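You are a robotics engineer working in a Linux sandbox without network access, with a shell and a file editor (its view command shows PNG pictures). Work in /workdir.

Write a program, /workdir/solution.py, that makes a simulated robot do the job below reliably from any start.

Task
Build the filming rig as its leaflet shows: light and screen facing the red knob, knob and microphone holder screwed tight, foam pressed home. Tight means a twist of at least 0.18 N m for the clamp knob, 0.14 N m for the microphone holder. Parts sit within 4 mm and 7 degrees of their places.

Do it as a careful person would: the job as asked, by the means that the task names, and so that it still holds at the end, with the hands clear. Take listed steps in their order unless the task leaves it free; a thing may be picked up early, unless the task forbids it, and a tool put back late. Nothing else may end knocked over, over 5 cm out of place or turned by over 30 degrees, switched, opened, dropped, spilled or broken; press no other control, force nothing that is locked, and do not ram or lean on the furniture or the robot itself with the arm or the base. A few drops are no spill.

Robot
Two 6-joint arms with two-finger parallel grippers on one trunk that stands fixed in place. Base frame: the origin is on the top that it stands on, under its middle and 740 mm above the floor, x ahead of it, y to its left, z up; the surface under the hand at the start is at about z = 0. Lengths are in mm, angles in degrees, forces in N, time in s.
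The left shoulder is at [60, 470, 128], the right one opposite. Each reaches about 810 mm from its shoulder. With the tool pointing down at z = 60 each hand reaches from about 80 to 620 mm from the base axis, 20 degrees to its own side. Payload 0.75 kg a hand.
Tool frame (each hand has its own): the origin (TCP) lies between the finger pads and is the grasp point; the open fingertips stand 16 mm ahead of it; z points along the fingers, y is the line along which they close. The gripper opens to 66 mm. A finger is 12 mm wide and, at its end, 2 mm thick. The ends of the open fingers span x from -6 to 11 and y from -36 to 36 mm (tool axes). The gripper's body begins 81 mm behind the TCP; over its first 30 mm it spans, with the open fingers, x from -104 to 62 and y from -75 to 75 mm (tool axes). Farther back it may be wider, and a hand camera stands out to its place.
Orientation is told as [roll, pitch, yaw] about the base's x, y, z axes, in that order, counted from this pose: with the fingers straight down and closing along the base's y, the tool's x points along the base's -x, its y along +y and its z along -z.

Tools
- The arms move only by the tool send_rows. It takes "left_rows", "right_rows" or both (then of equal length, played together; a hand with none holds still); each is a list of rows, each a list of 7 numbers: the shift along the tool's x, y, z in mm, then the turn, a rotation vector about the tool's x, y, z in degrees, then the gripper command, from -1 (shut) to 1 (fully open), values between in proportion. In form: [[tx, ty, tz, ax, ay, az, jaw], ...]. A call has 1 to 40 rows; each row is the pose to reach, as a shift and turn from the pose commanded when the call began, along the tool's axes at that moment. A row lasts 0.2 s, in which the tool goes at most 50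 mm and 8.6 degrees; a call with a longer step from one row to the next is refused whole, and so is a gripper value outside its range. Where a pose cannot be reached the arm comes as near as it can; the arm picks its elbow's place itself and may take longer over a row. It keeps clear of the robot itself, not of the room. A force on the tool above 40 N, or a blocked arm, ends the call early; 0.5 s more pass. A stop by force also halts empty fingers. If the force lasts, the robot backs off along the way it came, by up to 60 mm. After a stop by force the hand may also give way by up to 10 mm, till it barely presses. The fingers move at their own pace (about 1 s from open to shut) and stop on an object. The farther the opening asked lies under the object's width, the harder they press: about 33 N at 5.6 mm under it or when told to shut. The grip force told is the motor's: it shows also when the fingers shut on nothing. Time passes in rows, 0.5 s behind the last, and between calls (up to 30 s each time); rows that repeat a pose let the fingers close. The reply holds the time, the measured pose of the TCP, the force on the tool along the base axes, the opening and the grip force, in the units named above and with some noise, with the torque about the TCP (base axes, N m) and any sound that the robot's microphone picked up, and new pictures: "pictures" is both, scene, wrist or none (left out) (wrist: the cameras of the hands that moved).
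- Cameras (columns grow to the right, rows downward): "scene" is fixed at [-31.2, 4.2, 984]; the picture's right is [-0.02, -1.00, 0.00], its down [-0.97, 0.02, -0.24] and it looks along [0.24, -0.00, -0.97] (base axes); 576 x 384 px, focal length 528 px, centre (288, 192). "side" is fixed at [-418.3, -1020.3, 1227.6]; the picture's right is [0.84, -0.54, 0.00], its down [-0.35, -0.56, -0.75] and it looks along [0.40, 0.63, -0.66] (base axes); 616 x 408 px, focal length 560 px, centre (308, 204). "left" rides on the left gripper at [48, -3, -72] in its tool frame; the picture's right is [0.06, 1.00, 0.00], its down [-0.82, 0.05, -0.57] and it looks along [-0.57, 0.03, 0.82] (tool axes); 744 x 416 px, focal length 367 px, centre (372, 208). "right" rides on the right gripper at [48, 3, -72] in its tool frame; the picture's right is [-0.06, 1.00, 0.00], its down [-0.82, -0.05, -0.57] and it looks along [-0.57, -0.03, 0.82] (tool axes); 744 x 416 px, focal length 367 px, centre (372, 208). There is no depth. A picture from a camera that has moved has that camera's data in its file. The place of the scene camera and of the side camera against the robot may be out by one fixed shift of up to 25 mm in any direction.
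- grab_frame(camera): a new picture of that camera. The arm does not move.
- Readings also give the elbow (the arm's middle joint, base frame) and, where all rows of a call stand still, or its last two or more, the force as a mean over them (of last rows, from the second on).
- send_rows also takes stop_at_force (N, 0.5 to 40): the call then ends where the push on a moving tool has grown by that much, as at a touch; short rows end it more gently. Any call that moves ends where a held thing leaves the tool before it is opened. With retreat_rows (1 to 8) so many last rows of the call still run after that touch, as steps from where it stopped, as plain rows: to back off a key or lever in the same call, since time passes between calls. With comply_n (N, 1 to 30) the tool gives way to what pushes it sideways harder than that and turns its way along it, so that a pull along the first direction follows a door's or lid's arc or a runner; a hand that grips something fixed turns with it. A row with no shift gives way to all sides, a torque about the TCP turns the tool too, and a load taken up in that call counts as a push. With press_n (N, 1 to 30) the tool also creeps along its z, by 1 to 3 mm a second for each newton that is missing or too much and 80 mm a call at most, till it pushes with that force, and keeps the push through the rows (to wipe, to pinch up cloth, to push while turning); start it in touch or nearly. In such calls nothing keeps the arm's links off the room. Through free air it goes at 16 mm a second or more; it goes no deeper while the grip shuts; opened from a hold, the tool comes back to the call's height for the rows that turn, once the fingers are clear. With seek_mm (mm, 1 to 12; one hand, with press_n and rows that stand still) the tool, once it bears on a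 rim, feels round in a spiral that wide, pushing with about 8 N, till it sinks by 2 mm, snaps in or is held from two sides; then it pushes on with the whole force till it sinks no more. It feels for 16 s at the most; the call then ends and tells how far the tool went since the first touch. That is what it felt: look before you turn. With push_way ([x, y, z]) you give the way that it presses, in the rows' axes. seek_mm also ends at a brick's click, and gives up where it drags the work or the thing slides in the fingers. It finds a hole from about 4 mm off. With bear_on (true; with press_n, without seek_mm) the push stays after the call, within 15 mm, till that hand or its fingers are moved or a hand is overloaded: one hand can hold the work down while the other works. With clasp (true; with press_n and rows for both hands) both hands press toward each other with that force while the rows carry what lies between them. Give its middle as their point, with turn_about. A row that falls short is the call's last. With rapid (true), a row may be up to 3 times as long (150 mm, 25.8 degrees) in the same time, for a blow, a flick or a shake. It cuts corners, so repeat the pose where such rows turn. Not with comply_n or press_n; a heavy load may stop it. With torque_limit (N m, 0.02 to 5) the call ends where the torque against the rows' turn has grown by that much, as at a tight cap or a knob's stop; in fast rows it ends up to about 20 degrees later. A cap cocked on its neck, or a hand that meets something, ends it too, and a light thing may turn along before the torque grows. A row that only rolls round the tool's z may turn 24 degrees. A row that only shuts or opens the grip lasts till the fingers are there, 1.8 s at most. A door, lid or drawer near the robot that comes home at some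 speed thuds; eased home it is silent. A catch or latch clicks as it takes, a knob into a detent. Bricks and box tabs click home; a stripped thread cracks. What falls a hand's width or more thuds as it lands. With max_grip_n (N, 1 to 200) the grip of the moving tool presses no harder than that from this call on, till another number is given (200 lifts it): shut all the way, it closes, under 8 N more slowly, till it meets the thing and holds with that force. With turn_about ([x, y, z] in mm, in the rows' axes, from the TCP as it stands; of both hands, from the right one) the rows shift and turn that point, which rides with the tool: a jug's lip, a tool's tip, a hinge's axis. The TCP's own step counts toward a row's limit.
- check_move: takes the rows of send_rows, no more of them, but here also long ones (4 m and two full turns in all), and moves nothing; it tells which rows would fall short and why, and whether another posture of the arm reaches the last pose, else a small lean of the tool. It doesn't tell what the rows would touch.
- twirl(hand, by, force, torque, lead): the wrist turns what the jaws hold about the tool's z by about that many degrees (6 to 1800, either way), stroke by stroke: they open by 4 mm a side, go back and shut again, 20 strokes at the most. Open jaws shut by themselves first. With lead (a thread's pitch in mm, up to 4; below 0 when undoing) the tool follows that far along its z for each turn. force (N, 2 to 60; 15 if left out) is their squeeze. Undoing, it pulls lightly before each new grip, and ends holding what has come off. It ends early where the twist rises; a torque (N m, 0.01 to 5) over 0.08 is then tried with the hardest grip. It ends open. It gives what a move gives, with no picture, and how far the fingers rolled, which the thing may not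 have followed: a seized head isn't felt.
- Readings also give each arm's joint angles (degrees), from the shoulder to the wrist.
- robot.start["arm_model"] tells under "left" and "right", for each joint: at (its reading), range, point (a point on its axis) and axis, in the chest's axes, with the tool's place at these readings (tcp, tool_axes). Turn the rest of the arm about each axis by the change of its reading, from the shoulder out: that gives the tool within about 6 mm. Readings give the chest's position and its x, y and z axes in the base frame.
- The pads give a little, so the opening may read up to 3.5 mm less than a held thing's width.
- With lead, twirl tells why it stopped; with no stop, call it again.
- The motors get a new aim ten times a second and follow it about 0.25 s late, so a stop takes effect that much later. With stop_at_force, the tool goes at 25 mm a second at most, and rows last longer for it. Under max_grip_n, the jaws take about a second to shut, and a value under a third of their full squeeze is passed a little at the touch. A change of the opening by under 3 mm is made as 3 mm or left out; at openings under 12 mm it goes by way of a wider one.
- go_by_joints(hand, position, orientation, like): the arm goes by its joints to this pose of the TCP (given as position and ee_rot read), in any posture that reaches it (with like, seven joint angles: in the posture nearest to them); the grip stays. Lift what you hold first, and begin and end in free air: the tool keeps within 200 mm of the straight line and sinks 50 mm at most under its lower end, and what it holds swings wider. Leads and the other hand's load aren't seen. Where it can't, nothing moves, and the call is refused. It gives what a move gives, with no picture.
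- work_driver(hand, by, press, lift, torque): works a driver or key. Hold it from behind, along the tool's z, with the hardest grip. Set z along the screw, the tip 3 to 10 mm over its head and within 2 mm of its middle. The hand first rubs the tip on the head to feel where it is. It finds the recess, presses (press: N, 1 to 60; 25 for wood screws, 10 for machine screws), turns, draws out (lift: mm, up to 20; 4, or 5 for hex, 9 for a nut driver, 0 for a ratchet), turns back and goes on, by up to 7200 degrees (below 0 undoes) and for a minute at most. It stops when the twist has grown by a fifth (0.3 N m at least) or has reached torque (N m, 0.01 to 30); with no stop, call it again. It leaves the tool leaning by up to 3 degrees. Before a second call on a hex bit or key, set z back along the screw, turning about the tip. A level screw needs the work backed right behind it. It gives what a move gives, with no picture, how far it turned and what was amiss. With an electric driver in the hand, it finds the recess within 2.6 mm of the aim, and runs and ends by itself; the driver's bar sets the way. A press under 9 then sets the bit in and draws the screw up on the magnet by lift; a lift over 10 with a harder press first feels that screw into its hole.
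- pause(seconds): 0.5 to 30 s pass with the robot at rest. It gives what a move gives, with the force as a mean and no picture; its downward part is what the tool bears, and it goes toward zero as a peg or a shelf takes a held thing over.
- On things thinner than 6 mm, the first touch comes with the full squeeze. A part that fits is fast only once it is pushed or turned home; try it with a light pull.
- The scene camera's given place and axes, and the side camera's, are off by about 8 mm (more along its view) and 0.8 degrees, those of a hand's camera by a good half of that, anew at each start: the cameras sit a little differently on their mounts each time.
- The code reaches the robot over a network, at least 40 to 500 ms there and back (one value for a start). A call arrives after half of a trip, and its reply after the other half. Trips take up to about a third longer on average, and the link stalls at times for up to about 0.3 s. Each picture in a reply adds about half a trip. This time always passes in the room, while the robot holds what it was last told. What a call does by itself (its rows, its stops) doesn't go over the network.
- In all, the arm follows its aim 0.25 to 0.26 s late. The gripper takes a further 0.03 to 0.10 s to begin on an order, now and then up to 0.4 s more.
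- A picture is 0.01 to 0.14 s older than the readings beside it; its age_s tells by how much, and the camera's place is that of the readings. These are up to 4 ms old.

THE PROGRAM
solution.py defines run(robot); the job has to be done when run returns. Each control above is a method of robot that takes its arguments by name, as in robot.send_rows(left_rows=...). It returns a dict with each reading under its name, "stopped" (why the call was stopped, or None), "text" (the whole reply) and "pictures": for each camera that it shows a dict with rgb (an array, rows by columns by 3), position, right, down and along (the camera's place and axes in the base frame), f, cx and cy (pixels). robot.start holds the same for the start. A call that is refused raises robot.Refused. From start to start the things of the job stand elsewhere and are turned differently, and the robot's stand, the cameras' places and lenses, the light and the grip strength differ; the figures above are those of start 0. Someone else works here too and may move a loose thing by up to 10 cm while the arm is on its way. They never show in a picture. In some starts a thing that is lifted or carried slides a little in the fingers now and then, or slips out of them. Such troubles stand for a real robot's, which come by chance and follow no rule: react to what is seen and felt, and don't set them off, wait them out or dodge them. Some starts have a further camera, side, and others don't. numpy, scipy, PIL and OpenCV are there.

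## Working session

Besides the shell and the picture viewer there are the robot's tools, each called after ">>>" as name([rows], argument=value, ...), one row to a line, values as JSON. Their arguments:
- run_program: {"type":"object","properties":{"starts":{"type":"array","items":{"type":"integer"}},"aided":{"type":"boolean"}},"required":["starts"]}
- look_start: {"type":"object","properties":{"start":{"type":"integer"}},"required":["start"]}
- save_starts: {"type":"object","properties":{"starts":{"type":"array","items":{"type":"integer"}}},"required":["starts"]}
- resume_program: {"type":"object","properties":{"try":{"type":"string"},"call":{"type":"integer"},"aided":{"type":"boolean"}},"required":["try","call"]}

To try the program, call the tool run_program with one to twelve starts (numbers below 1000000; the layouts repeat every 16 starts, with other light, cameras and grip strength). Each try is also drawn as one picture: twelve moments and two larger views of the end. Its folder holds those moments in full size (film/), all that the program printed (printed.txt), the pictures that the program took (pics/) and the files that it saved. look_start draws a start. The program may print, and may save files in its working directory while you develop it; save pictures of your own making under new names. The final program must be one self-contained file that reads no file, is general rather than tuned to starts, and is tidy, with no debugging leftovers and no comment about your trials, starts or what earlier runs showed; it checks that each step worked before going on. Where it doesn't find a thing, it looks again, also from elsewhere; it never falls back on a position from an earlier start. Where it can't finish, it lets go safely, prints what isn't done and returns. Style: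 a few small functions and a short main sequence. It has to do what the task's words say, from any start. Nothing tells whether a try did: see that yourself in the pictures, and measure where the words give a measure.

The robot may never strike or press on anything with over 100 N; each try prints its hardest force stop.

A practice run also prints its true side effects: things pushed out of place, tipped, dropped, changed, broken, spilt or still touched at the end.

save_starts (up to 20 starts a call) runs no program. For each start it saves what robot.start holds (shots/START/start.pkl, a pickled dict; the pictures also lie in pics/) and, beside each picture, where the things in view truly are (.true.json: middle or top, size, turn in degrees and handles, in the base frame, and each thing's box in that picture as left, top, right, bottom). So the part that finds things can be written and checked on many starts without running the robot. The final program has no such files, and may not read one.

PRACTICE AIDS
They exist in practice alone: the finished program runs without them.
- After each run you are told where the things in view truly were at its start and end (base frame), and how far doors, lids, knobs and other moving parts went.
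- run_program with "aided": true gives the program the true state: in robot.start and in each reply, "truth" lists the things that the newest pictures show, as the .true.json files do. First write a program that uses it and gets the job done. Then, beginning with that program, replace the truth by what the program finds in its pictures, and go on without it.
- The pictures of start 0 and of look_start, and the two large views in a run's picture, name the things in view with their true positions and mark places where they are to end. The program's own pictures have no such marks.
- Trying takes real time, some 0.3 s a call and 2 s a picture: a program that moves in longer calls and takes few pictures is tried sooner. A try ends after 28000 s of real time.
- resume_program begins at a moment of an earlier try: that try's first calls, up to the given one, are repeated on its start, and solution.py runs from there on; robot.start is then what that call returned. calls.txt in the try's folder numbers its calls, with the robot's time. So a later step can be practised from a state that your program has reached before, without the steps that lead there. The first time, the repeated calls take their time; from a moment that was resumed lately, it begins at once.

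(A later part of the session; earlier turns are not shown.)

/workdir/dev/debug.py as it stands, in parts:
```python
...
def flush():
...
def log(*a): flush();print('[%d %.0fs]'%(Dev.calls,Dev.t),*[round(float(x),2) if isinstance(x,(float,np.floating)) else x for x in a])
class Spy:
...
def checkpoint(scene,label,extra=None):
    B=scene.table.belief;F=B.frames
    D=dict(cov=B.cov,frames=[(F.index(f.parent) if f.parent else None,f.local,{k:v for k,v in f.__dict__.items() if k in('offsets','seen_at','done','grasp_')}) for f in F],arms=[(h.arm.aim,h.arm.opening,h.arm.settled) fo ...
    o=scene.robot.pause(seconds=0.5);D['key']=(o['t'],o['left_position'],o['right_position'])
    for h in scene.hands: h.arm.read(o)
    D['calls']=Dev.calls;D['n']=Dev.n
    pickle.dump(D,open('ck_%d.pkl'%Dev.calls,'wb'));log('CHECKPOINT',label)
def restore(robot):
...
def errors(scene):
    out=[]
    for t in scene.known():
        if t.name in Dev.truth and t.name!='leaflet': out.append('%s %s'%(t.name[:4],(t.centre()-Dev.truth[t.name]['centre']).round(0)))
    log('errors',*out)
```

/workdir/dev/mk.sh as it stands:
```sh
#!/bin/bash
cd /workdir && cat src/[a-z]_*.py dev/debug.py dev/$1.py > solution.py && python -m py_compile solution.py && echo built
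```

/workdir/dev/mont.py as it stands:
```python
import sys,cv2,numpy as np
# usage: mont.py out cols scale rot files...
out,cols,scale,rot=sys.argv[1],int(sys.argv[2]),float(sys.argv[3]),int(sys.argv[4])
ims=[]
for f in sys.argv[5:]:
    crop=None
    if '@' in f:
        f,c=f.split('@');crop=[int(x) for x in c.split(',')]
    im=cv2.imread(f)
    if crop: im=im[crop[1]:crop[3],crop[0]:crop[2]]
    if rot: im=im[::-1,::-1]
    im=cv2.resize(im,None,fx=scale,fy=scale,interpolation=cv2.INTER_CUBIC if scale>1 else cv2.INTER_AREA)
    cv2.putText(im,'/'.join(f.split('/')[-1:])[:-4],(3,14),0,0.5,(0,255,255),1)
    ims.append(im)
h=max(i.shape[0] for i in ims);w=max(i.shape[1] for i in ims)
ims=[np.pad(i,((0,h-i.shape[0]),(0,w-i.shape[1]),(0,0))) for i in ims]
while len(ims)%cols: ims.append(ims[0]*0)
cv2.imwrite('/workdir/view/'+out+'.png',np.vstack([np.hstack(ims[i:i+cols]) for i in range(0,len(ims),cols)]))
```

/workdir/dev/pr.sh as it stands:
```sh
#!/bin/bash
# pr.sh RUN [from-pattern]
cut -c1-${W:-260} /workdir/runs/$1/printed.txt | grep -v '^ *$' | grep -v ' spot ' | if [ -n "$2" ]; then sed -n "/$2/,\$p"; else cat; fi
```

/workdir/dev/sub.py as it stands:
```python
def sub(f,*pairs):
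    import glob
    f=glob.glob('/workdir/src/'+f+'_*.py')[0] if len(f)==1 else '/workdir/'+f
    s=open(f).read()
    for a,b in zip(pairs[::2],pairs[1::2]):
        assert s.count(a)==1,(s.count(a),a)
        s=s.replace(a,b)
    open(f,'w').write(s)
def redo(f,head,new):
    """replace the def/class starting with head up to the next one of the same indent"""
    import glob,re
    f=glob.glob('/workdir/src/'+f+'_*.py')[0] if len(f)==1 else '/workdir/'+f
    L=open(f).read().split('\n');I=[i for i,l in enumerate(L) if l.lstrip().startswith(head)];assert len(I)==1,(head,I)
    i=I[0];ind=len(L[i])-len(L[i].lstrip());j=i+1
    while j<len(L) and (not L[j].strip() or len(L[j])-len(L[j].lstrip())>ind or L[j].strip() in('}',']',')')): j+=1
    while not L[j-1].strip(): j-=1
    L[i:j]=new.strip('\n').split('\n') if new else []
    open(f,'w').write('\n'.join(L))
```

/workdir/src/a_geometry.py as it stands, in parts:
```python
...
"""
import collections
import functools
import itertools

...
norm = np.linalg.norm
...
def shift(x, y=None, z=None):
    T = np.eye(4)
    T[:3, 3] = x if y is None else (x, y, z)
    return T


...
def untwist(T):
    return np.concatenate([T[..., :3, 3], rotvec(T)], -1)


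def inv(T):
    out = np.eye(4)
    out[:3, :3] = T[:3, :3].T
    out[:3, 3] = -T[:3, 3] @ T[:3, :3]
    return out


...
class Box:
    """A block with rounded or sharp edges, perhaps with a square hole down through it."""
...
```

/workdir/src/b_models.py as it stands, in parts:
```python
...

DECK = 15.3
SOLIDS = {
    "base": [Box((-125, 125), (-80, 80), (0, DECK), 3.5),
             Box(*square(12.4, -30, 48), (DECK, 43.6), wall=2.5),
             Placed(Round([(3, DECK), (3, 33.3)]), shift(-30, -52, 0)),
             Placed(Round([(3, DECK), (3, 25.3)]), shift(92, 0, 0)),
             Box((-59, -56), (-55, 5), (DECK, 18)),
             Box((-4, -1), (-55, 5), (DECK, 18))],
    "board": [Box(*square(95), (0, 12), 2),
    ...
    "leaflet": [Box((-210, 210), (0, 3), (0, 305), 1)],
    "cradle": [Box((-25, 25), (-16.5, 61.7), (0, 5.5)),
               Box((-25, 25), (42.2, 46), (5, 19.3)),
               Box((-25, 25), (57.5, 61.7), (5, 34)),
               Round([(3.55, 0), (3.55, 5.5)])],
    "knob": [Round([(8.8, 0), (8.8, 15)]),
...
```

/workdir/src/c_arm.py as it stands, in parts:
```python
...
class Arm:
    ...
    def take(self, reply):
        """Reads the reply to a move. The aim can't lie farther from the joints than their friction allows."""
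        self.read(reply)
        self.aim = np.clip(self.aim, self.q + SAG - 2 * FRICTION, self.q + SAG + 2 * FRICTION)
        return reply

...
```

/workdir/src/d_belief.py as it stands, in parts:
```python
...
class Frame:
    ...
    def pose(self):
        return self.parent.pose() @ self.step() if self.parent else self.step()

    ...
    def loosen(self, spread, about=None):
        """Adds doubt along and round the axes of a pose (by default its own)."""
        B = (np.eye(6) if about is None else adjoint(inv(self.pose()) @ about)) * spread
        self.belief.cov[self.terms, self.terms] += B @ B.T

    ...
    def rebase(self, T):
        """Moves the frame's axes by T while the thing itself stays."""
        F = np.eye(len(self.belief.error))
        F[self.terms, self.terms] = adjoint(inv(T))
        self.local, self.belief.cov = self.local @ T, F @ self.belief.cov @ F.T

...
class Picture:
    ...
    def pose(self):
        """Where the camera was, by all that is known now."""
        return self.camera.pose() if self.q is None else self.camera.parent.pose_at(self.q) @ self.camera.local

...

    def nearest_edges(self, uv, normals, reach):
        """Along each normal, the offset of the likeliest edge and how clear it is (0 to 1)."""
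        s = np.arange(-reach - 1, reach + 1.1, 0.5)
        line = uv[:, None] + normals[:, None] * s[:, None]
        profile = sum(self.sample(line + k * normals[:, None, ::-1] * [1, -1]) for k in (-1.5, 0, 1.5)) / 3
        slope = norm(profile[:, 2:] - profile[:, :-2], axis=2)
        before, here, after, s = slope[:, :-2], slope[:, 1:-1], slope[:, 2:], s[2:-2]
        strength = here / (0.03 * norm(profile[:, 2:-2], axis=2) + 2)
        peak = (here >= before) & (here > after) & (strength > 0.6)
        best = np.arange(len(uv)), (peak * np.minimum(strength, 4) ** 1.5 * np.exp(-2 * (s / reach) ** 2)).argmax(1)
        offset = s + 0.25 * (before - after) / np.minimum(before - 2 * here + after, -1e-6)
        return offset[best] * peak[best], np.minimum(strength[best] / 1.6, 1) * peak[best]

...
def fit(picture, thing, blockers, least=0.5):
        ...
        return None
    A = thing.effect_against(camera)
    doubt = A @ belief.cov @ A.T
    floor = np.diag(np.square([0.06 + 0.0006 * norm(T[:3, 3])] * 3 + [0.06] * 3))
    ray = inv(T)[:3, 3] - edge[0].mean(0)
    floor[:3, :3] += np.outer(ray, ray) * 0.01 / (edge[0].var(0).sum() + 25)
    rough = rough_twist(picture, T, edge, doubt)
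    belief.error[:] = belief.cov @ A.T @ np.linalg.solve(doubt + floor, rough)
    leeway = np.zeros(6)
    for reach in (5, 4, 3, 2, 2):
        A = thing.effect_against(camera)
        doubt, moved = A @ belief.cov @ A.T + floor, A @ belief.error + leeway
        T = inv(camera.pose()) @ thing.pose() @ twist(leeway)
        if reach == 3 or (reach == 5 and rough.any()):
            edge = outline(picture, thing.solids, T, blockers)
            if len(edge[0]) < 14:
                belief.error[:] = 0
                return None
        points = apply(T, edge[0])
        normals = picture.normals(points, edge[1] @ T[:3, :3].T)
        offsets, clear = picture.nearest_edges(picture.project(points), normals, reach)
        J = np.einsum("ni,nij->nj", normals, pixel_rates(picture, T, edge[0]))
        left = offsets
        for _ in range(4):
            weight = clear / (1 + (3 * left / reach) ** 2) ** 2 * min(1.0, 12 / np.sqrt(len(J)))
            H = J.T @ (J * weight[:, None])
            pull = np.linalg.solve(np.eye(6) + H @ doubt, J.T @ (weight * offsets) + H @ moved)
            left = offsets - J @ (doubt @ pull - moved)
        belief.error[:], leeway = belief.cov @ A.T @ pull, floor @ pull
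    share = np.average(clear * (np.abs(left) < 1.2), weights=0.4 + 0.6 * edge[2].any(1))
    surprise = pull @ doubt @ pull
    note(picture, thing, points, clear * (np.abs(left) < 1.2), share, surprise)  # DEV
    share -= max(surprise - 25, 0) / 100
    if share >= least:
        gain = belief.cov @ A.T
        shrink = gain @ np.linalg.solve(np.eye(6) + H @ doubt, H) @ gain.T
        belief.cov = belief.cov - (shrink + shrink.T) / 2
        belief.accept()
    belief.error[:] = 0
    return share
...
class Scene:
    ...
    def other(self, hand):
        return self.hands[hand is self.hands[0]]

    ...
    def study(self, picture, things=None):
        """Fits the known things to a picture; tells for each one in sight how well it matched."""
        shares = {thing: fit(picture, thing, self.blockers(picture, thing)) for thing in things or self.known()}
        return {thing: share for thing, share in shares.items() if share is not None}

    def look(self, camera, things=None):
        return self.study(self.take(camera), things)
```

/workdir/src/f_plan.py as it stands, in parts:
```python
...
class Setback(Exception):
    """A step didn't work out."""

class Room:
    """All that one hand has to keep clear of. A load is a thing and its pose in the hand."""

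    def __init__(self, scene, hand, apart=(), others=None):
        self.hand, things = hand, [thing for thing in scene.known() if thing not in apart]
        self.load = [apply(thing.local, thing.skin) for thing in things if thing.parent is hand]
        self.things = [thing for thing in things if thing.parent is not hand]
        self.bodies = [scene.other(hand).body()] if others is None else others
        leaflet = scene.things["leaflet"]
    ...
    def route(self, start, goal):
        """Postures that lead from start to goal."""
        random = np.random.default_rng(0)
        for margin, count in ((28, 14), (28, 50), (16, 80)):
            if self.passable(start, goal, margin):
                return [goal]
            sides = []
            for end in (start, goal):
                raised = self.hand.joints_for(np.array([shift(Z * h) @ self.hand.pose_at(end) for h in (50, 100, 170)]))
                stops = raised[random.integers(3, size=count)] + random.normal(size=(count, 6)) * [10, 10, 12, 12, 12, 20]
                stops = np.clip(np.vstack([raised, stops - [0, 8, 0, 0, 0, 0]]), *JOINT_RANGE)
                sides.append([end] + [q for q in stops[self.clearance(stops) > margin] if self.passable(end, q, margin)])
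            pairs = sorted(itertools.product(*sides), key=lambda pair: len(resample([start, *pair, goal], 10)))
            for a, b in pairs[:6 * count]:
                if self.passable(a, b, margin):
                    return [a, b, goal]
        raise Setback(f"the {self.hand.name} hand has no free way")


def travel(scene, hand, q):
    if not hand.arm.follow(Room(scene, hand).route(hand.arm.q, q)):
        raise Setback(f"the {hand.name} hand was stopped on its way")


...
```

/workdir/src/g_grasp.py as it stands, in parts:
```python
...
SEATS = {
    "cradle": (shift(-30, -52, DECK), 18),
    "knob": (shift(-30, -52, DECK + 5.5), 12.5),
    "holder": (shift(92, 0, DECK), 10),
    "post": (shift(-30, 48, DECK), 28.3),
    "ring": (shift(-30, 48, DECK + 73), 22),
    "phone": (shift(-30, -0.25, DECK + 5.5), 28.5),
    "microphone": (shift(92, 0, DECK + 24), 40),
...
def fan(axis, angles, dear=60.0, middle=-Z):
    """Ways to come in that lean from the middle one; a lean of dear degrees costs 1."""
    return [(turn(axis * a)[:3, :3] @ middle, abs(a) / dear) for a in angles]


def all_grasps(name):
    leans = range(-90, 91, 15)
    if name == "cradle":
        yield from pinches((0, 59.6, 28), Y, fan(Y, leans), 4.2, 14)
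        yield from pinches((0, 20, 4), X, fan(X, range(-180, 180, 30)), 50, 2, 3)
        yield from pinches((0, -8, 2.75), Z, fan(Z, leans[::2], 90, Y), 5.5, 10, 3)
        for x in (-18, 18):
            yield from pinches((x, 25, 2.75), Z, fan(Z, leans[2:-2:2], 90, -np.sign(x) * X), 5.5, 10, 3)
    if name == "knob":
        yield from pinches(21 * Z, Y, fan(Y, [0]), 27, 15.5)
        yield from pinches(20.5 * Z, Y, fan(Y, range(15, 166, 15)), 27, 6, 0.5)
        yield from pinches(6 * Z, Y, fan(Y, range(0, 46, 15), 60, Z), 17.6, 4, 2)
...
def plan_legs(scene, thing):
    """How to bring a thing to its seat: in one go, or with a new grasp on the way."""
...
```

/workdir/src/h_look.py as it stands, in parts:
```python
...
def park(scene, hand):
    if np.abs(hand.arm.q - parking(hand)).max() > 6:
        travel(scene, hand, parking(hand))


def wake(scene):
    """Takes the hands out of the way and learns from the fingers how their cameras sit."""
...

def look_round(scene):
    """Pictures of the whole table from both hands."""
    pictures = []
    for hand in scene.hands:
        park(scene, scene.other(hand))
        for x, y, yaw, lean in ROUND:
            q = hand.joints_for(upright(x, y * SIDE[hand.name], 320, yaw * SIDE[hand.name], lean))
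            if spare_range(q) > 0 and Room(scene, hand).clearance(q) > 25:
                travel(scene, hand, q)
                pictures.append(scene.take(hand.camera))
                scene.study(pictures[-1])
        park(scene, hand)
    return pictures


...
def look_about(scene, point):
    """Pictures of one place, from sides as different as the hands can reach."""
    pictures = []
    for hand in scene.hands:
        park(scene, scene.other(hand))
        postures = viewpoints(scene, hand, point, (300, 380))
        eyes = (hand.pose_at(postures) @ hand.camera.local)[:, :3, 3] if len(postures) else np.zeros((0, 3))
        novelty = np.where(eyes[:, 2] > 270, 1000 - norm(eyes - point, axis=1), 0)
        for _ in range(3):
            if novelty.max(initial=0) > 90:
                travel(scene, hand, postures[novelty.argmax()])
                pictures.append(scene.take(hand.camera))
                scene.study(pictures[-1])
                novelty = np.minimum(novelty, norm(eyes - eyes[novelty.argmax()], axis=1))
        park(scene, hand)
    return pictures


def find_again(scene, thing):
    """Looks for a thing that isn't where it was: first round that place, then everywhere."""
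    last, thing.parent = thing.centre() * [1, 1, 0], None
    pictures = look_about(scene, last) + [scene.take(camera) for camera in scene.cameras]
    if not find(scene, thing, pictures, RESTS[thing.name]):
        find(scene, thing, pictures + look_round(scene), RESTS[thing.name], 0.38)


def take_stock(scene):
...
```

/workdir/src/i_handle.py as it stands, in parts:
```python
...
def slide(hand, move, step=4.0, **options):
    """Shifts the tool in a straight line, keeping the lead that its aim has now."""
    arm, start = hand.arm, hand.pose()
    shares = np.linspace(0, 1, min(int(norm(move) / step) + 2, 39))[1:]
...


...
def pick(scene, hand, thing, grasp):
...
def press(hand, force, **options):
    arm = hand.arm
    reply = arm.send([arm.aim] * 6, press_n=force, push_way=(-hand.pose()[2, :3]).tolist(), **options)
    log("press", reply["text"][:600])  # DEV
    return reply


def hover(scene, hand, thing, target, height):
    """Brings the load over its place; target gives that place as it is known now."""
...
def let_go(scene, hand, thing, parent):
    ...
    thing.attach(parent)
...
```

View /workdir/view/a.png

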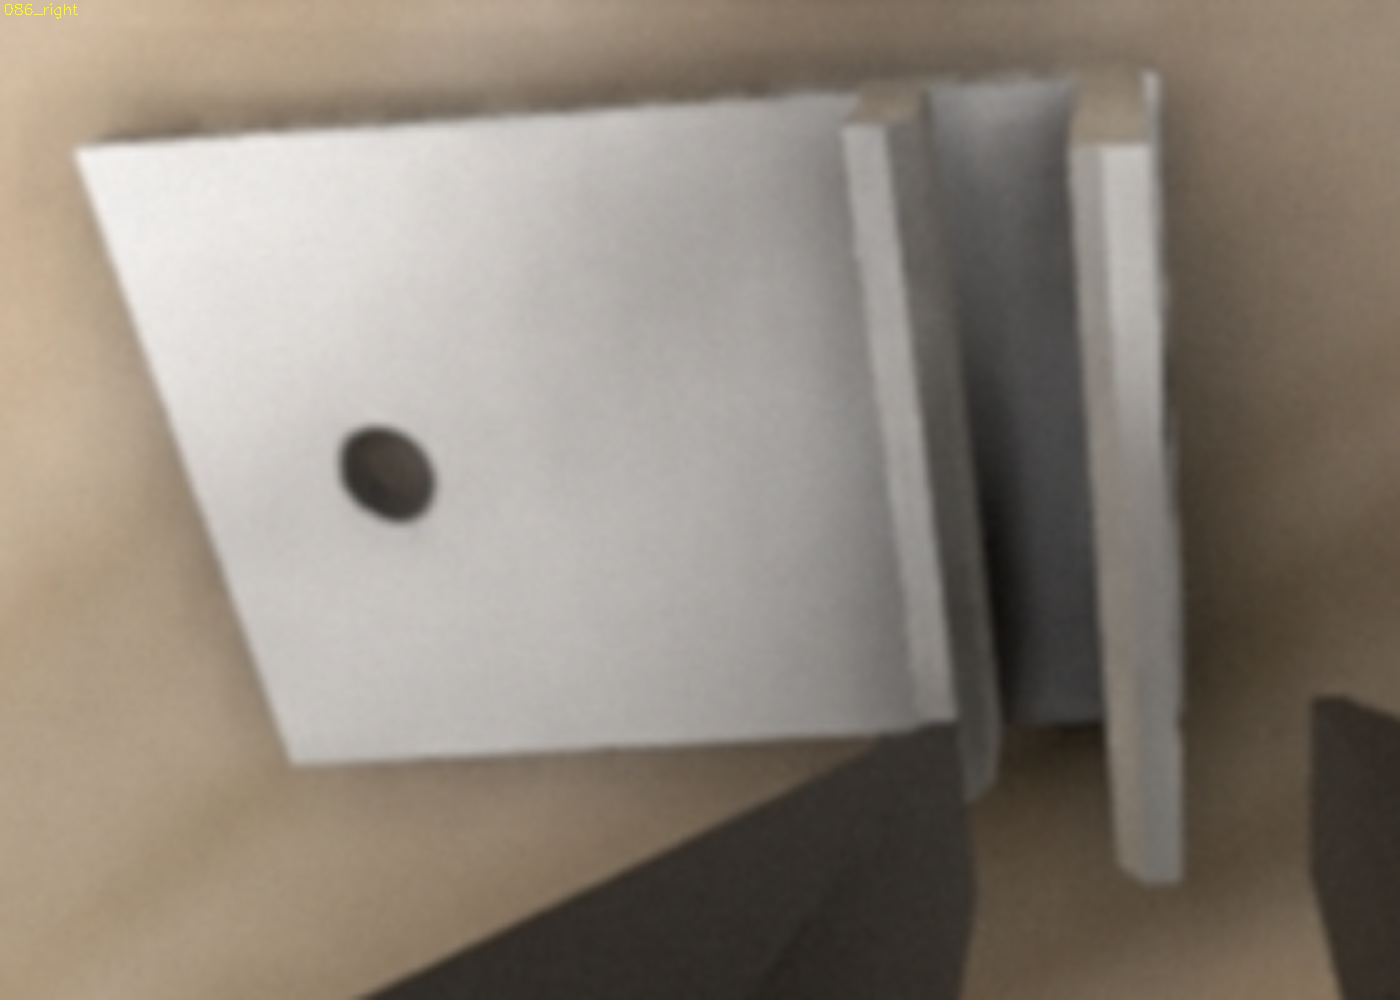

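```bash
cd /workdir && python - <<'E'
import sys;sys.path.insert(0,'dev')
from sub import *
sub('a','import collections\n','import collections\nimport contextlib\n')
sub('b','''               Box((-25, 25), (42.2, 46), (5, 19.3)),
               Box((-25, 25), (57.5, 61.7), (5, 34)),
''','''               Box((-25, 25), (41.5, 44.5), (5, 19.5)),
               Box((-24.8, 24.8), (43, 46.5), (5, 17.5)),
               Box((-25, 25), (58.7, 61.7), (5, 34)),
               Box((-24.8, 24.8), (56.7, 60), (5, 32)),
''')
sub('d','''    leeway = np.zeros(6)
''','''    leeway, zoom = np.zeros(6), np.clip(picture.f / norm(ray) / 2.2, 1, 2)
''','normals, reach)\n        J =','normals, round(reach * zoom))\n        J =','(3 * left / reach)','(3 * left / reach / zoom)','''(np.abs(left) < 1.2), weights''','''(np.abs(left) < 1.2 * zoom), weights''','(np.abs(left) < 1.2), share','(np.abs(left) < 1.2 * zoom), share')
sub('f','''class Room:''','''class NoWay(Setback):
    """A hand can't get to a posture."""


class Room:''','raise Setback(f"the {self.hand.name} hand has no free','raise NoWay(f"the {self.hand.name} hand has no free')
sub('g','(0, 59.6, 28), Y, fan(Y, leans), 4.2','(0, 59.2, 28), Y, fan(Y, leans), 5')
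sub('h','''                travel(scene, hand, postures[novelty.argmax()])
                pictures.append(scene.take(hand.camera))
                scene.study(pictures[-1])
''','''                pictures += look_from(scene, hand, postures[novelty.argmax()])
''','''                travel(scene, hand, q)
                pictures.append(scene.take(hand.camera))
                scene.study(pictures[-1])
''','''                pictures += look_from(scene, hand, q)
''','''def look_round''','''def look_from(scene, hand, q):
    """A list with the picture from a posture, empty if there is no way to it."""
    with contextlib.suppress(NoWay):
        travel(scene, hand, q)
        picture = scene.take(hand.camera)
        scene.study(picture)
        return [picture]
    return []


def look_round''','''        try:
            travel(scene, hand, q)
            return True
        except Setback:
            continue
''','''        with contextlib.suppress(NoWay):
            travel(scene, hand, q)
            return True
''')
E
rm -rf runs/012_start0/ck*; dev/mk.sh r1
```

```text
built
```

>>> resume_program(try="010_start0", call=41, aided=true)

```text
start 0: the program ran to its end; ended at 263 s after 55 calls; force stops 0; side effects: none; picture: runs/013_start0/film.png
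truly, at the start (base frame, mm): filming rig base middle [272.0, -69.0, 22.0], turned 179.0 degrees; square post middle [181.0, 113.0, 60.0], turned -56.0 degrees; ring light middle [261.0, 227.0, 104.0], turned -56.0 degrees; phone cradle middle [43.0, -121.0, 17.0], turned -34.0 degrees; phone middle [208.0, 191.0, 47.0], turned -56.0 degrees; microphone middle [277.0, 94.0, 45.0], turned -21.0 degrees; clamp knob middle [281.0, -249.0, 13.0], turned 106.0 degrees; microphone holder middle [147.0, -244.0, 14.0], turned -112.0 degrees; foam cover middle [369.0, -291.0, 21.0], turned -9.0 degrees; leaflet middle [525.0, -94.0, 133.0], turned -89.0 degrees; parts board middle [208.0, 191.0, 20.0], turned -56.0 degrees
truly, at the end (base frame, mm): filming rig base middle [272.0, -69.0, 22.0], turned 179.0 degrees; square post middle [181.0, 113.0, 60.0], turned -56.0 degrees; ring light middle [261.0, 227.0, 104.0], turned -56.0 degrees; phone cradle middle [302.0, -40.0, 33.0], turned 179.0 degrees; phone middle [208.0, 191.0, 47.0], turned -56.0 degrees; microphone middle [277.0, 94.0, 45.0], turned -21.0 degrees; clamp knob middle [281.0, -249.0, 13.0], turned 106.0 degrees; microphone holder middle [147.0, -244.0, 14.0], turned -112.0 degrees; foam cover middle [369.0, -291.0, 21.0], turned -9.0 degrees; leaflet middle [525.0, -94.0, 133.0], turned -89.0 degrees; parts board middle [208.0, 191.0, 20.0], turned -56.0 degrees
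```

```bash
cd /workdir && W=700 dev/pr.sh 013_start0 'find cradle'
```

```text
[61 181s] find cradle 0.6 [ -36.58 -174.98    0.  ] [  0.    0.  -33.6]
[61 181s] plan cradle 11 21 [2.58]
[61 181s] right [  3.   59.2  29.5   0.  180.    0. ]
  pic 28 right crad 0.73/457 hold 0.80/106
  pic 29 right crad 0.77/478 hold 0.84/61
[66 211s]   settle [-1.56 -1.61 -2.19] [ 0.39  0.13  0.32 -0.19 -0.25  0.08]
[67 213s]   settle [-0.5  -0.57 -0.35] [ 0.05  0.06 -0.    0.09  0.12  0.38]
[68 215s] at grasp [ 1.15  0.09 -0.27  0.22 -0.    0.17] [-0.3  1.9  3.5]
[69 216s] gripped cradle 3.6 5 32.9
  pic 30 right crad 0.76/534 hold 0.79/61
[71 219s] lifted [-1.18 -0.01 -0.12  0.14  0.36 -0.01] 3.6 [-0.9  0.2 -5.9]
  pic 31 right crad 0.78/533 base 0.78/439
  pic 32 left crad 0.92/331 base 0.83/445 boar 0.87/23 leaf 0.92/84 knob 1.00/42 micr 0.95/86!23
[76 235s] in hand [   2.16  -59.24   28.76   -0.02 -179.62   -0.2 ]
[77 237s]   settle [-4.16  1.55 -4.1 ] [ 0.45  0.35  0.23  0.08 -0.34 -0.16]
[78 239s]   settle [-0.16 -0.62 -0.67] [ 0.09  0.03  0.04 -0.19  0.11  0.36]
[79 242s]   settle [-0.71  0.74  0.12] [ 0.06  0.18 -0.34  0.11  0.34 -0.13]
[80 244s]   settle [-0.37  0.37 -0.32] [-0.14  0.07 -0.01  0.41 -0.07 -0.45]
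  pic 33 right crad 0.80/532 base 0.86/447
  pic 34 left crad 0.92/321 base 0.86/395 boar 1.00/18 leaf 0.92/85 knob 1.00/44 hold 0.96/39 micr 0.96/85
[82 244s] in hand [   2.17  -59.21   28.67   -0.   -179.67   -0.17]
[83 247s]   settle [ 0.2  -0.85  0.1 ] [ 0.16 -0.22  0.32 -0.46 -0.2   0.53]
[84 249s]   settle [ 0.53 -0.72  0.09] [-0.15 -0.04  0.05  0.1   0.03 -0.17]
[85 251s]   settle [ 0.08  0.23 -0.5 ] [-0.    0.13 -0.12 -0.    0.05 -0.08]
  pic 35 right crad 0.78/532 base 0.85/444
  pic 36 left crad 0.93/324 base 0.86/394 boar 1.00/18 leaf 0.93/86 knob 0.99/44 hold 1.00/38 micr 0.95/84
[87 251s] hover [-0.12 -0.3  23.5   0.07 -0.04  0.07]
[88 253s] down [-0.05 -0.72 15.54  0.05 -0.04  0.09] [1.6 0.5 3.3]
[89 255s] down [ 0.13 -0.73  7.8   0.   -0.02  0.17] [0.7 1.3 2.6]
[90 257s] down [ 0.27 -0.68  0.71 -0.02  0.    0.21] [ 2.5  3.2 12.2]
[91 259s] press t: 258.6
left_position: [352.5, 34.3, 82.6]
left_ee_rot: [4.5, -41.4, -132.5]
left_contact_force: [-8.7, 9.0, 0.8]
left_mean force: [-8.36, 8.3, 0.4]
left_torque: [0.12, 0.08, -0.15]
left_finger_gap: 66.1
left_grip_force: 0.1
left_joint angles: [41.5, 33.8, 0.0, 78.2, 44.6, 70.0, -106.1]
left_elbow: [222.0, 327.0, 344.0]
right_position: [298.7, -74.4, 46.0]
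right_ee_rot: [-0.9, -0.8, 179.7]
right_contact_force: [1.3, 1.4, 6.1]
right_mean force: [1.45, 1.52, 8.22]
right_torque: [0.13, -0.23, -0.01]
right_finger_gap: 3.6
right_grip_force: 33.1
right_joint angles: [58.4, 26.5, 0.0, 87.9, 1.2, 65.
[91 259s] pressed [ 0.27 -0.68  0.71 -0.02  0.    0.21] [1.3 1.4 6.1]
  pic 37 left crad 0.80/306 base 0.86/375 boar 1.00/18 leaf 0.93/86 knob 0.97/44 hold 1.00/32 micr 0.93/84
  pic 38 left base 0.88/412 crad 0.79/357 boar 1.00/18 leaf 0.93/86 knob 1.00/44 hold 0.97/65 micr 0.93/84
  pic 39 right base 0.79/478 crad 0.68/437 micr 0.44/27
[96 263s] placed [ 0.36 -0.47  1.01  0.02  0.04  0.21]
[96 263s] errors base [-5.  2. -0.] crad [-5.  2.  0.] boar [-6.  1.  0.] post [-5.  1. -1.] ring [-5.  2. -1.] phon [-6.  1.  0.] knob [-4.  1. -0.] hold [-5.  1. -0.] micr [-4.  2. -1.] foam [-4.  1.  0.]
27.313245031
```

```bash
cd /workdir && python dev/mont.py a 1 0.9 0 runs/013_start0/v038.jpg runs/013_start0/v039.jpg
```

```text
(no output)
```

View /workdir/view/a.png

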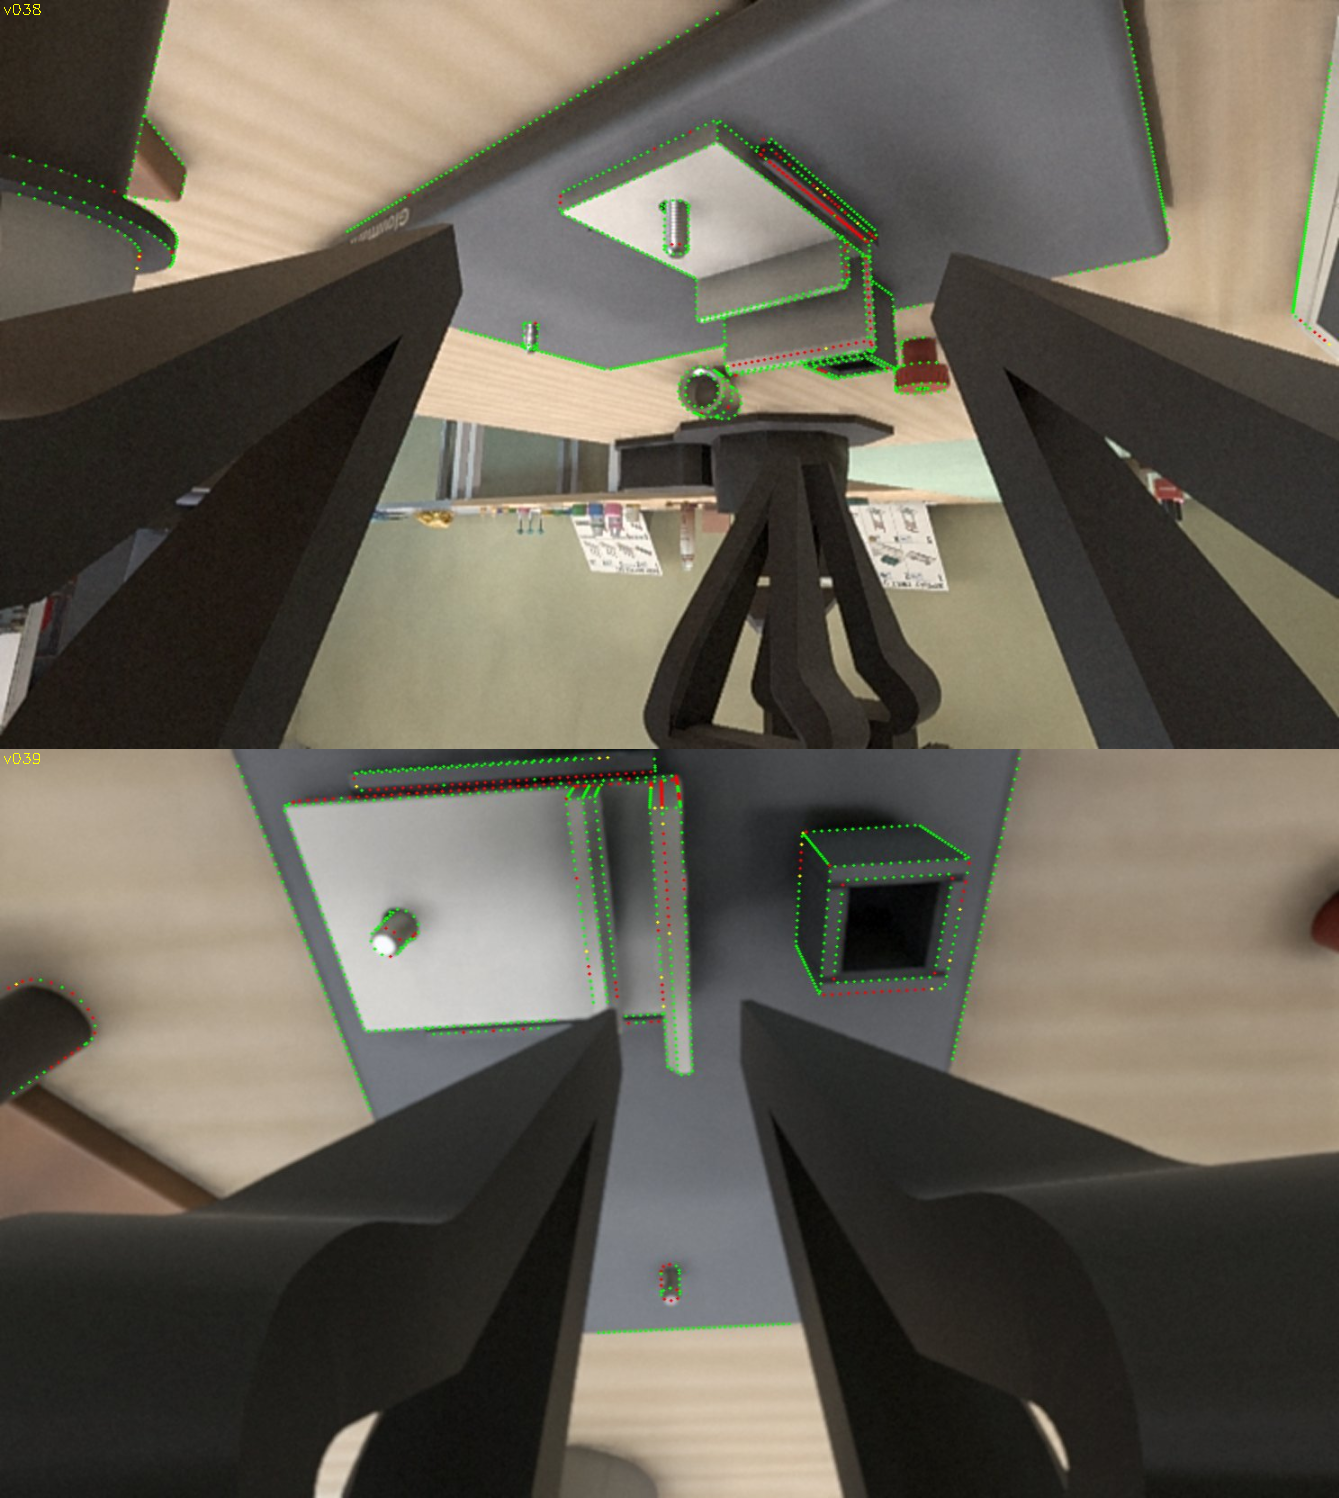

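```bash
cd /workdir && python - <<'E'
import sys;sys.path.insert(0,'dev')
from sub import *
sub('b','DECK = 15.3','DECK = 16','(DECK, 43.6)','(DECK, 44.1)','(3, 33.3)','(3, 34)','(3, 25.3)','(3, 26)','''(-59, -56), (-55, 5), (DECK, 18)''','(-59, -56), (-55, 5), (DECK, 18.9)','(-4, -1), (-55, 5), (DECK, 18)','(-4, -1), (-55, 5), (DECK, 18.9)',
'(-16.5, 61.7), (0, 5.5)','(-16.5, 61.7), (0, 6)','(5, 19.5)','(5, 20)','(5, 17.5)','(5, 18)','(3.55, 5.5)','(3.55, 6)')
sub('g','(shift(-30, -52, DECK + 5.5), 12.5)','(shift(-30, -52, DECK + 6), 12)','(shift(-30, -0.25, DECK + 5.5), 28.5)','(shift(-30, -0.4, DECK + 6), 28)')
sub('i','log("press", reply["text"][:600])','log("press", told(reply))')
E
cat >> dev/debug.py <<'E'
def told(o): return ' | '.join(l for l in o['text'].split('\n') if not l.startswith(('left_','right_','chest','t:')))
E
cat > dev/r1.py <<'E'
def run(robot):
    robot=Spy(robot)
    try:
        scene,D=restore(robot)
        if not D:
            wake(scene);take_stock(scene);errors(scene)
        base=scene.things['base']
        for name,(seat,depth) in SEATS.items():
            thing=scene.things[name]
            if thing.parent is base: continue
            checkpoint(scene,name)
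            for _ in range(3):
                legs=plan_legs(scene,thing);leg=legs[0];last=len(legs)==1
                hand=leg.hand;log(hand.name,untwist(leg.grasp.pose),len(legs));arm=hand.arm
                thing.rebase(inv(thing.pose())@leg.start);home=base if last else scene.table;end=inv(home.pose())@leg.end
                try: pick(scene,hand,thing,leg.grasp)
                except Setback as e: log(e);find_again(scene,thing);continue
                target=lambda:home.pose()@end
                state=lambda s:log(s,untwist(inv(target())@thing.pose()),arm.force,arm.gap,told(arm.reply))
                d=depth if last else 0
                hover(scene,hand,thing,target,d)
                for k in range(int(d+9)//4+1):
                    slide(hand,-Z*4,2);state('down')
                    if arm.force[2]>12: break
                press(hand,5);state('pressed')
                thing.loosen((1, 0.2, 1, 0.5, 3, 0.5), hand.pose())
                scene.look(scene.other(hand).camera);state('seen')
                if name in('knob','holder') and last:
                    park(scene,scene.other(hand))
                    for k in range(4):
                        arm.take(robot.twirl(hand=hand.name,by=720,lead=1,torque=0.25));state('twirl');log(arm.q,arm.aim)
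                        if 'ris' in told(arm.reply) or 'tight' in told(arm.reply): break
                    arm.gap-=8
                let_go(scene,hand,thing,home)
                for h in scene.hands: scene.look(h.camera)
                state('placed');errors(scene)
                if last: break
            if name==LAST: checkpoint(scene,'end');break
    except Exception: flush();traceback.print_exc(file=__import__('sys').stdout)
    flush();print(time.process_time());print(' '*3000)
LAST='knob'
E
dev/mk.sh r1
```

```text
built
```

>>> run_program(starts=[0], aided=true)

```text
start 0: the program ran to its end; ended at 443 s after 119 calls; force stops 0; side effects: none; picture: runs/014_start0/film.png
truly, at the start (base frame, mm): filming rig base middle [272.0, -69.0, 22.0], turned 179.0 degrees; square post middle [181.0, 113.0, 60.0], turned -56.0 degrees; ring light middle [261.0, 227.0, 104.0], turned -56.0 degrees; phone cradle middle [43.0, -121.0, 17.0], turned -34.0 degrees; phone middle [208.0, 191.0, 47.0], turned -56.0 degrees; microphone middle [277.0, 94.0, 45.0], turned -21.0 degrees; clamp knob middle [281.0, -249.0, 13.0], turned 106.0 degrees; microphone holder middle [147.0, -244.0, 14.0], turned -112.0 degrees; foam cover middle [369.0, -291.0, 21.0], turned -9.0 degrees; leaflet middle [525.0, -94.0, 133.0], turned -89.0 degrees; parts board middle [208.0, 191.0, 20.0], turned -56.0 degrees
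truly, at the end (base frame, mm): filming rig base middle [272.0, -69.0, 22.0], turned 179.0 degrees; square post middle [181.0, 113.0, 60.0], turned -56.0 degrees; ring light middle [261.0, 227.0, 104.0], turned -56.0 degrees; phone cradle middle [302.0, -40.0, 33.0], turned 179.0 degrees; phone middle [208.0, 191.0, 47.0], turned -56.0 degrees; microphone middle [277.0, 94.0, 45.0], turned -21.0 degrees; clamp knob middle [302.0, -18.0, 39.0], turned 50.0 degrees; microphone holder middle [147.0, -244.0, 14.0], turned -112.0 degrees; foam cover middle [369.0, -291.0, 21.0], turned -9.0 degrees; leaflet middle [525.0, -94.0, 133.0], turned -89.0 degrees; parts board middle [208.0, 191.0, 20.0], turned -56.0 degrees; label feeder middle [160.0, 808.0, 38.0], turned -90.0 degrees
```

```bash
cd /workdir && W=700 dev/pr.sh 014_start0 'hover'
```

```text
[64 166s] hover [-0.39  0.32 24.23 -0.04  0.35 -0.15]
[65 169s] down [-0.23  0.81 20.38  0.04  0.32 -0.15] [0.7 1.8 2.9] 3.6 right joints allow a turn about the tool's z of: [290.0, -50.0]
[66 170s] down [-0.06  0.38 16.22  0.02  0.34 -0.12] [0.8 1.6 3.5] 3.6 right joints allow a turn about the tool's z of: [290.0, -50.0]
[67 171s] down [ 0.09 -0.02 12.48  0.06  0.22 -0.14] [0.3 1.4 3. ] 3.6 right joints allow a turn about the tool's z of: [290.0, -50.0]
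[68 173s] down [-0.12 -0.29  8.82  0.02  0.23 -0.18] [2.2 2.  2.9] 3.6 right joints allow a turn about the tool's z of: [290.0, -50.0]
[69 174s] down [ 0.19 -0.39  5.01  0.02  0.22 -0.16] [-0.6  1.3  3.3] 3.6 right joints allow a turn about the tool's z of: [290.0, -50.0]
[70 175s] down [ 0.41 -0.3   0.55  0.03  0.22 -0.05] [0.4 1.7 3.1] 3.6 right joints allow a turn about the tool's z of: [290.0, -50.0]
[71 177s] down [ 0.51 -0.39 -0.28 -0.01  0.24 -0.05] [ 1.1  1.2 13.6] 3.6 right joints allow a turn about the tool's z of: [290.0, -50.0]
[72 179s] press right joints allow a turn about the tool's z of: [290.0, -50.0]
[72 179s] pressed [ 0.51 -0.3  -0.29 -0.    0.23 -0.05] [-0.3 -1.1  6.6] 3.6 right joints allow a turn about the tool's z of: [290.0, -50.0]
  pic 28 left crad 0.88/292 base 0.86/399 boar 0.71/19 leaf 0.95/56 knob 1.00/41 hold 1.00/24 micr 0.95/87
[73 179s] seen [ 0.11 -0.26  0.31  0.17  0.02 -0.14] [-0.3 -1.1  6.6] 3.6 right joints allow a turn about the tool's z of: [290.0, -50.0]
  pic 29 left base 0.88/430 crad 0.86/332 boar 0.68/19 leaf 0.94/55 knob 1.00/41 hold 0.98/65 micr 0.95/87
  pic 30 right base 0.82/486 crad 0.67/436 micr 0.57/33
[77 183s] placed [-0.02 -0.23  0.32  0.21  0.02 -0.15] [ 0.2 -0.3 -5.3] 17.6 right joints allow a turn about the tool's z of: [290.0, -50.0]
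[77 183s] errors base [-4.  1.  0.] crad [-5.  2.  0.] boar [-5.  2.  0.] post [-4.  2. -1.] ring [-4.  2. -1.] phon [-5.  2.  0.] knob [-4. -0.  0.] hold [-4.  1.  0.] micr [-5.  2. -1.] foam [-3.  0.  0.]
[78 185s] CHECKPOINT knob
[78 185s] plan knob 9 4 [4.14]
[78 185s] right [  0.   0.  21.   0. 180.   0.] 1
  pic 31 right base 0.96/93 leaf 1.00/44 knob 0.95/107 foam 0.96/45
  pic 32 right base 0.96/68 leaf 1.00/28 knob 0.96/124 foam 1.00/41
[84 201s]   settle [0.98 2.72 2.53] [ 0.14 -0.35 -0.15  0.17 -0.32  0.1 ]
[85 203s]   settle [ 0.12 -0.02  0.01] [ 0.05  0.1  -0.13 -0.14  0.18  0.2 ]
[86 205s] at grasp [-0.37  0.94 -0.08  0.01  0.15 -0.19] [0.8 1.8 4.2]
[87 206s] gripped knob 24.3 27 32.8
  pic 33 right knob 0.93/158 base 0.95/79 leaf 1.00/30 foam 0.98/49
[89 209s] lifted [ 0.58 -0.03 -0.7  -0.13 -0.03  0.03] 24.3 [ 0.4  0.  -5.6]
  pic 34 right knob 0.90/158 base 0.75/261 crad 0.99/76 boar 1.00/38 leaf 0.88/32 micr 0.86/82
  pic 35 left knob 0.99/51 base 0.81/269 crad 0.93/158 boar 0.96/82 post 0.90/89 ring 0.79/18 phon 1.00/15 leaf 1.00/44 micr 0.88/129 foam 1.00/25
[93 217s] in hand [  0.19   0.02  20.71  -0.01 179.55   0.01]
[94 220s]   settle [ 1.52 -0.54 -2.35] [-0.09  0.14  0.22 -0.21 -0.42  0.31]
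[95 222s]   settle [ 0.12  0.1  -0.38] [ 0.01  0.11 -0.12 -0.03  0.08  0.  ]
  pic 36 right knob 0.90/155 base 0.56/245 crad 1.00/71 boar 1.00/22 leaf 1.00/21 micr 0.79/42
  pic 37 left knob 0.95/45 base 0.69/234 crad 0.93/151 boar 0.94/79 post 0.96/91 ring 0.78/18 phon 1.00/15 leaf 1.00/44 micr 0.87/129
[97 222s] in hand [  0.34   0.01  20.49  -0.01 179.64   0.15]
[98 225s]   settle [-0.67 -0.47 -1.4 ] [ 0.06  0.14  0.04 -0.05  0.09  0.02]
[99 227s]   settle [0.73 0.37 1.74] [-0.05 -0.01 -0.33 -0.    0.28 -0.02]
[100 230s]   settle [-0.7  -0.69 -0.78] [-0.01 -0.02  0.18  0.11  0.   -0.01]
[101 232s]   settle [-0.1   0.2   0.11] [ 0.06 -0.05  0.07 -0.09 -0.11 -0.01]
  pic 38 right knob 0.89/153 base 0.61/245 crad 0.97/72 boar 1.00/24 leaf 1.00/21 micr 0.75/45
  pic 39 left knob 0.97/44 base 0.73/238 crad 0.98/153 boar 0.95/80 post 0.94/91 ring 0.81/18 phon 1.00/15 leaf 1.00/44 micr 0.89/129
[103 232s] hover [ 0.17  0.06 18.2  -0.17 -0.01  0.07]
[104 234s] down [ 0.2  -0.04 14.09 -0.19 -0.04  0.07] [1.3 1.3 3.1] 24.1 right joints allow a turn about the tool's z of: [200.0, -140.0]
[105 235s] down [ 0.1   0.38 11.19 -0.19 -0.08  0.09] [1.5 3.  2.5] 24.1 right joints allow a turn about the tool's z of: [200.0, -140.0]
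[106 237s] down [ 0.26  0.36  6.17 -0.17 -0.04  0.1 ] [1.2 2.5 4.4] 24.1 right joints allow a turn about the tool's z of: [200.0, -140.0]
[107 238s] down [ 0.3   0.39  5.98 -0.25 -0.14  0.02] [ 3.1  4.8 13.4] 24.1 right joints allow a turn about the tool's z of: [200.0, -140.0]
[108 240s] press right joints allow a turn about the tool's z of: [200.0, -140.0]
[108 240s] pressed [ 0.33  0.32  5.86 -0.32 -0.14  0.05] [1.6 2.8 7.4] 24.1 right joints allow a turn about the tool's z of: [200.0, -140.0]
  pic 40 left knob 0.83/43 base 0.67/197 crad 0.96/129 boar 0.97/80 post 0.97/91 ring 0.81/18 phon 1.00/15 leaf 1.00/44 micr 0.91/129
[109 240s] seen [ 0.33  0.31  6.08 -0.39 -0.34  0.05] [1.6 2.8 7.4] 24.1 right joints allow a turn about the tool's z of: [200.0, -140.0]
[111 277s] STOP twirl the arm has no room for the strokes
[111 277s] twirl [   2.36    0.54   12.08   -1.4     0.58 -179.42] [ 1.8  3.5 -0.2] 25.6 fingers rolled: 196.0 | strokes: 5 | stopped: the arm has no room for the strokes
[111 277s] [ 61.76  36.37  69.06   0.97  74.38 151.3 ] [ 61.99  36.74  69.96   0.9   73.88 150.9 ]
[112 340s] twirl [   0.15    0.55   10.41   -1.83    0.34 -177.46] [-0.8 -0.3  0.6] 40.3 fingers rolled: 360.0 | strokes: 6
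[112 340s] [ 61.76  36.2   69.69   0.7   74.1  149.42] [ 61.99  36.74  69.96   0.9   73.88 149.82]
[113 398s] STOP twirl the arm has no room for the strokes
[113 398s] twirl [ -0.93   0.66  14.26   1.89  -1.06 174.  ] [-3.6 -5.3  0.5] 25.7 fingers rolled: 186.0 | strokes: 6 | stopped: the arm has no room for the strokes
[113 398s] [ 61.55  35.97  69.33   1.12  74.96 157.61] [ 61.99  36.74  69.96   0.9   74.46 157.21]
[114 437s] STOP twirl the arm has no room for the strokes
[114 437s] twirl [  -0.66    0.72   14.67   -1.47    1.37 -176.46] [5.  8.6 5.8] 25.7 fingers rolled: 83.0 | strokes: 4 | stopped: the arm has no room for the strokes
[114 437s] [ 61.44  35.88  69.41   1.41  74.82 147.92] [ 61.94  36.74  69.96   1.01  74.46 148.32]
  pic 41 left base 0.88/146 crad 0.96/67 knob 0.62/30 boar 0.87/158 post 0.93/46 ring 0.99/351 phon 0.95/45 leaf 0.66/89 hold 0.76/19 micr 0.91/29
  pic 42 right base 0.85/480 crad 0.78/297 knob 0.61/97 leaf 0.90/32 foam 1.00/32
[118 441s] placed [   1.34    0.52   12.36   -1.99    1.46 -176.27] [-0.2 -0.2 -5. ] 31.3 right joints allow a turn about the tool's z of: [20.0, -320.0]
[118 441s] errors base [-4.  1.  0.] crad [-3.  2.  0.] knob [-3.  4.  8.] boar [-4.  2.  0.] post [-3.  2. -1.] ring [-3.  2. -1.] phon [-4.  2.  0.] hold [-4.  1.  0.] micr [-4.  2. -1.] foam [-3.  1.  0.]
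[119 443s] CHECKPOINT end
27.929800608
```

```bash
cd /workdir && python dev/mont.py a 1 0.9 0 runs/014_start0/v036.jpg runs/014_start0/v040.jpg
```

```text
(no output)
```

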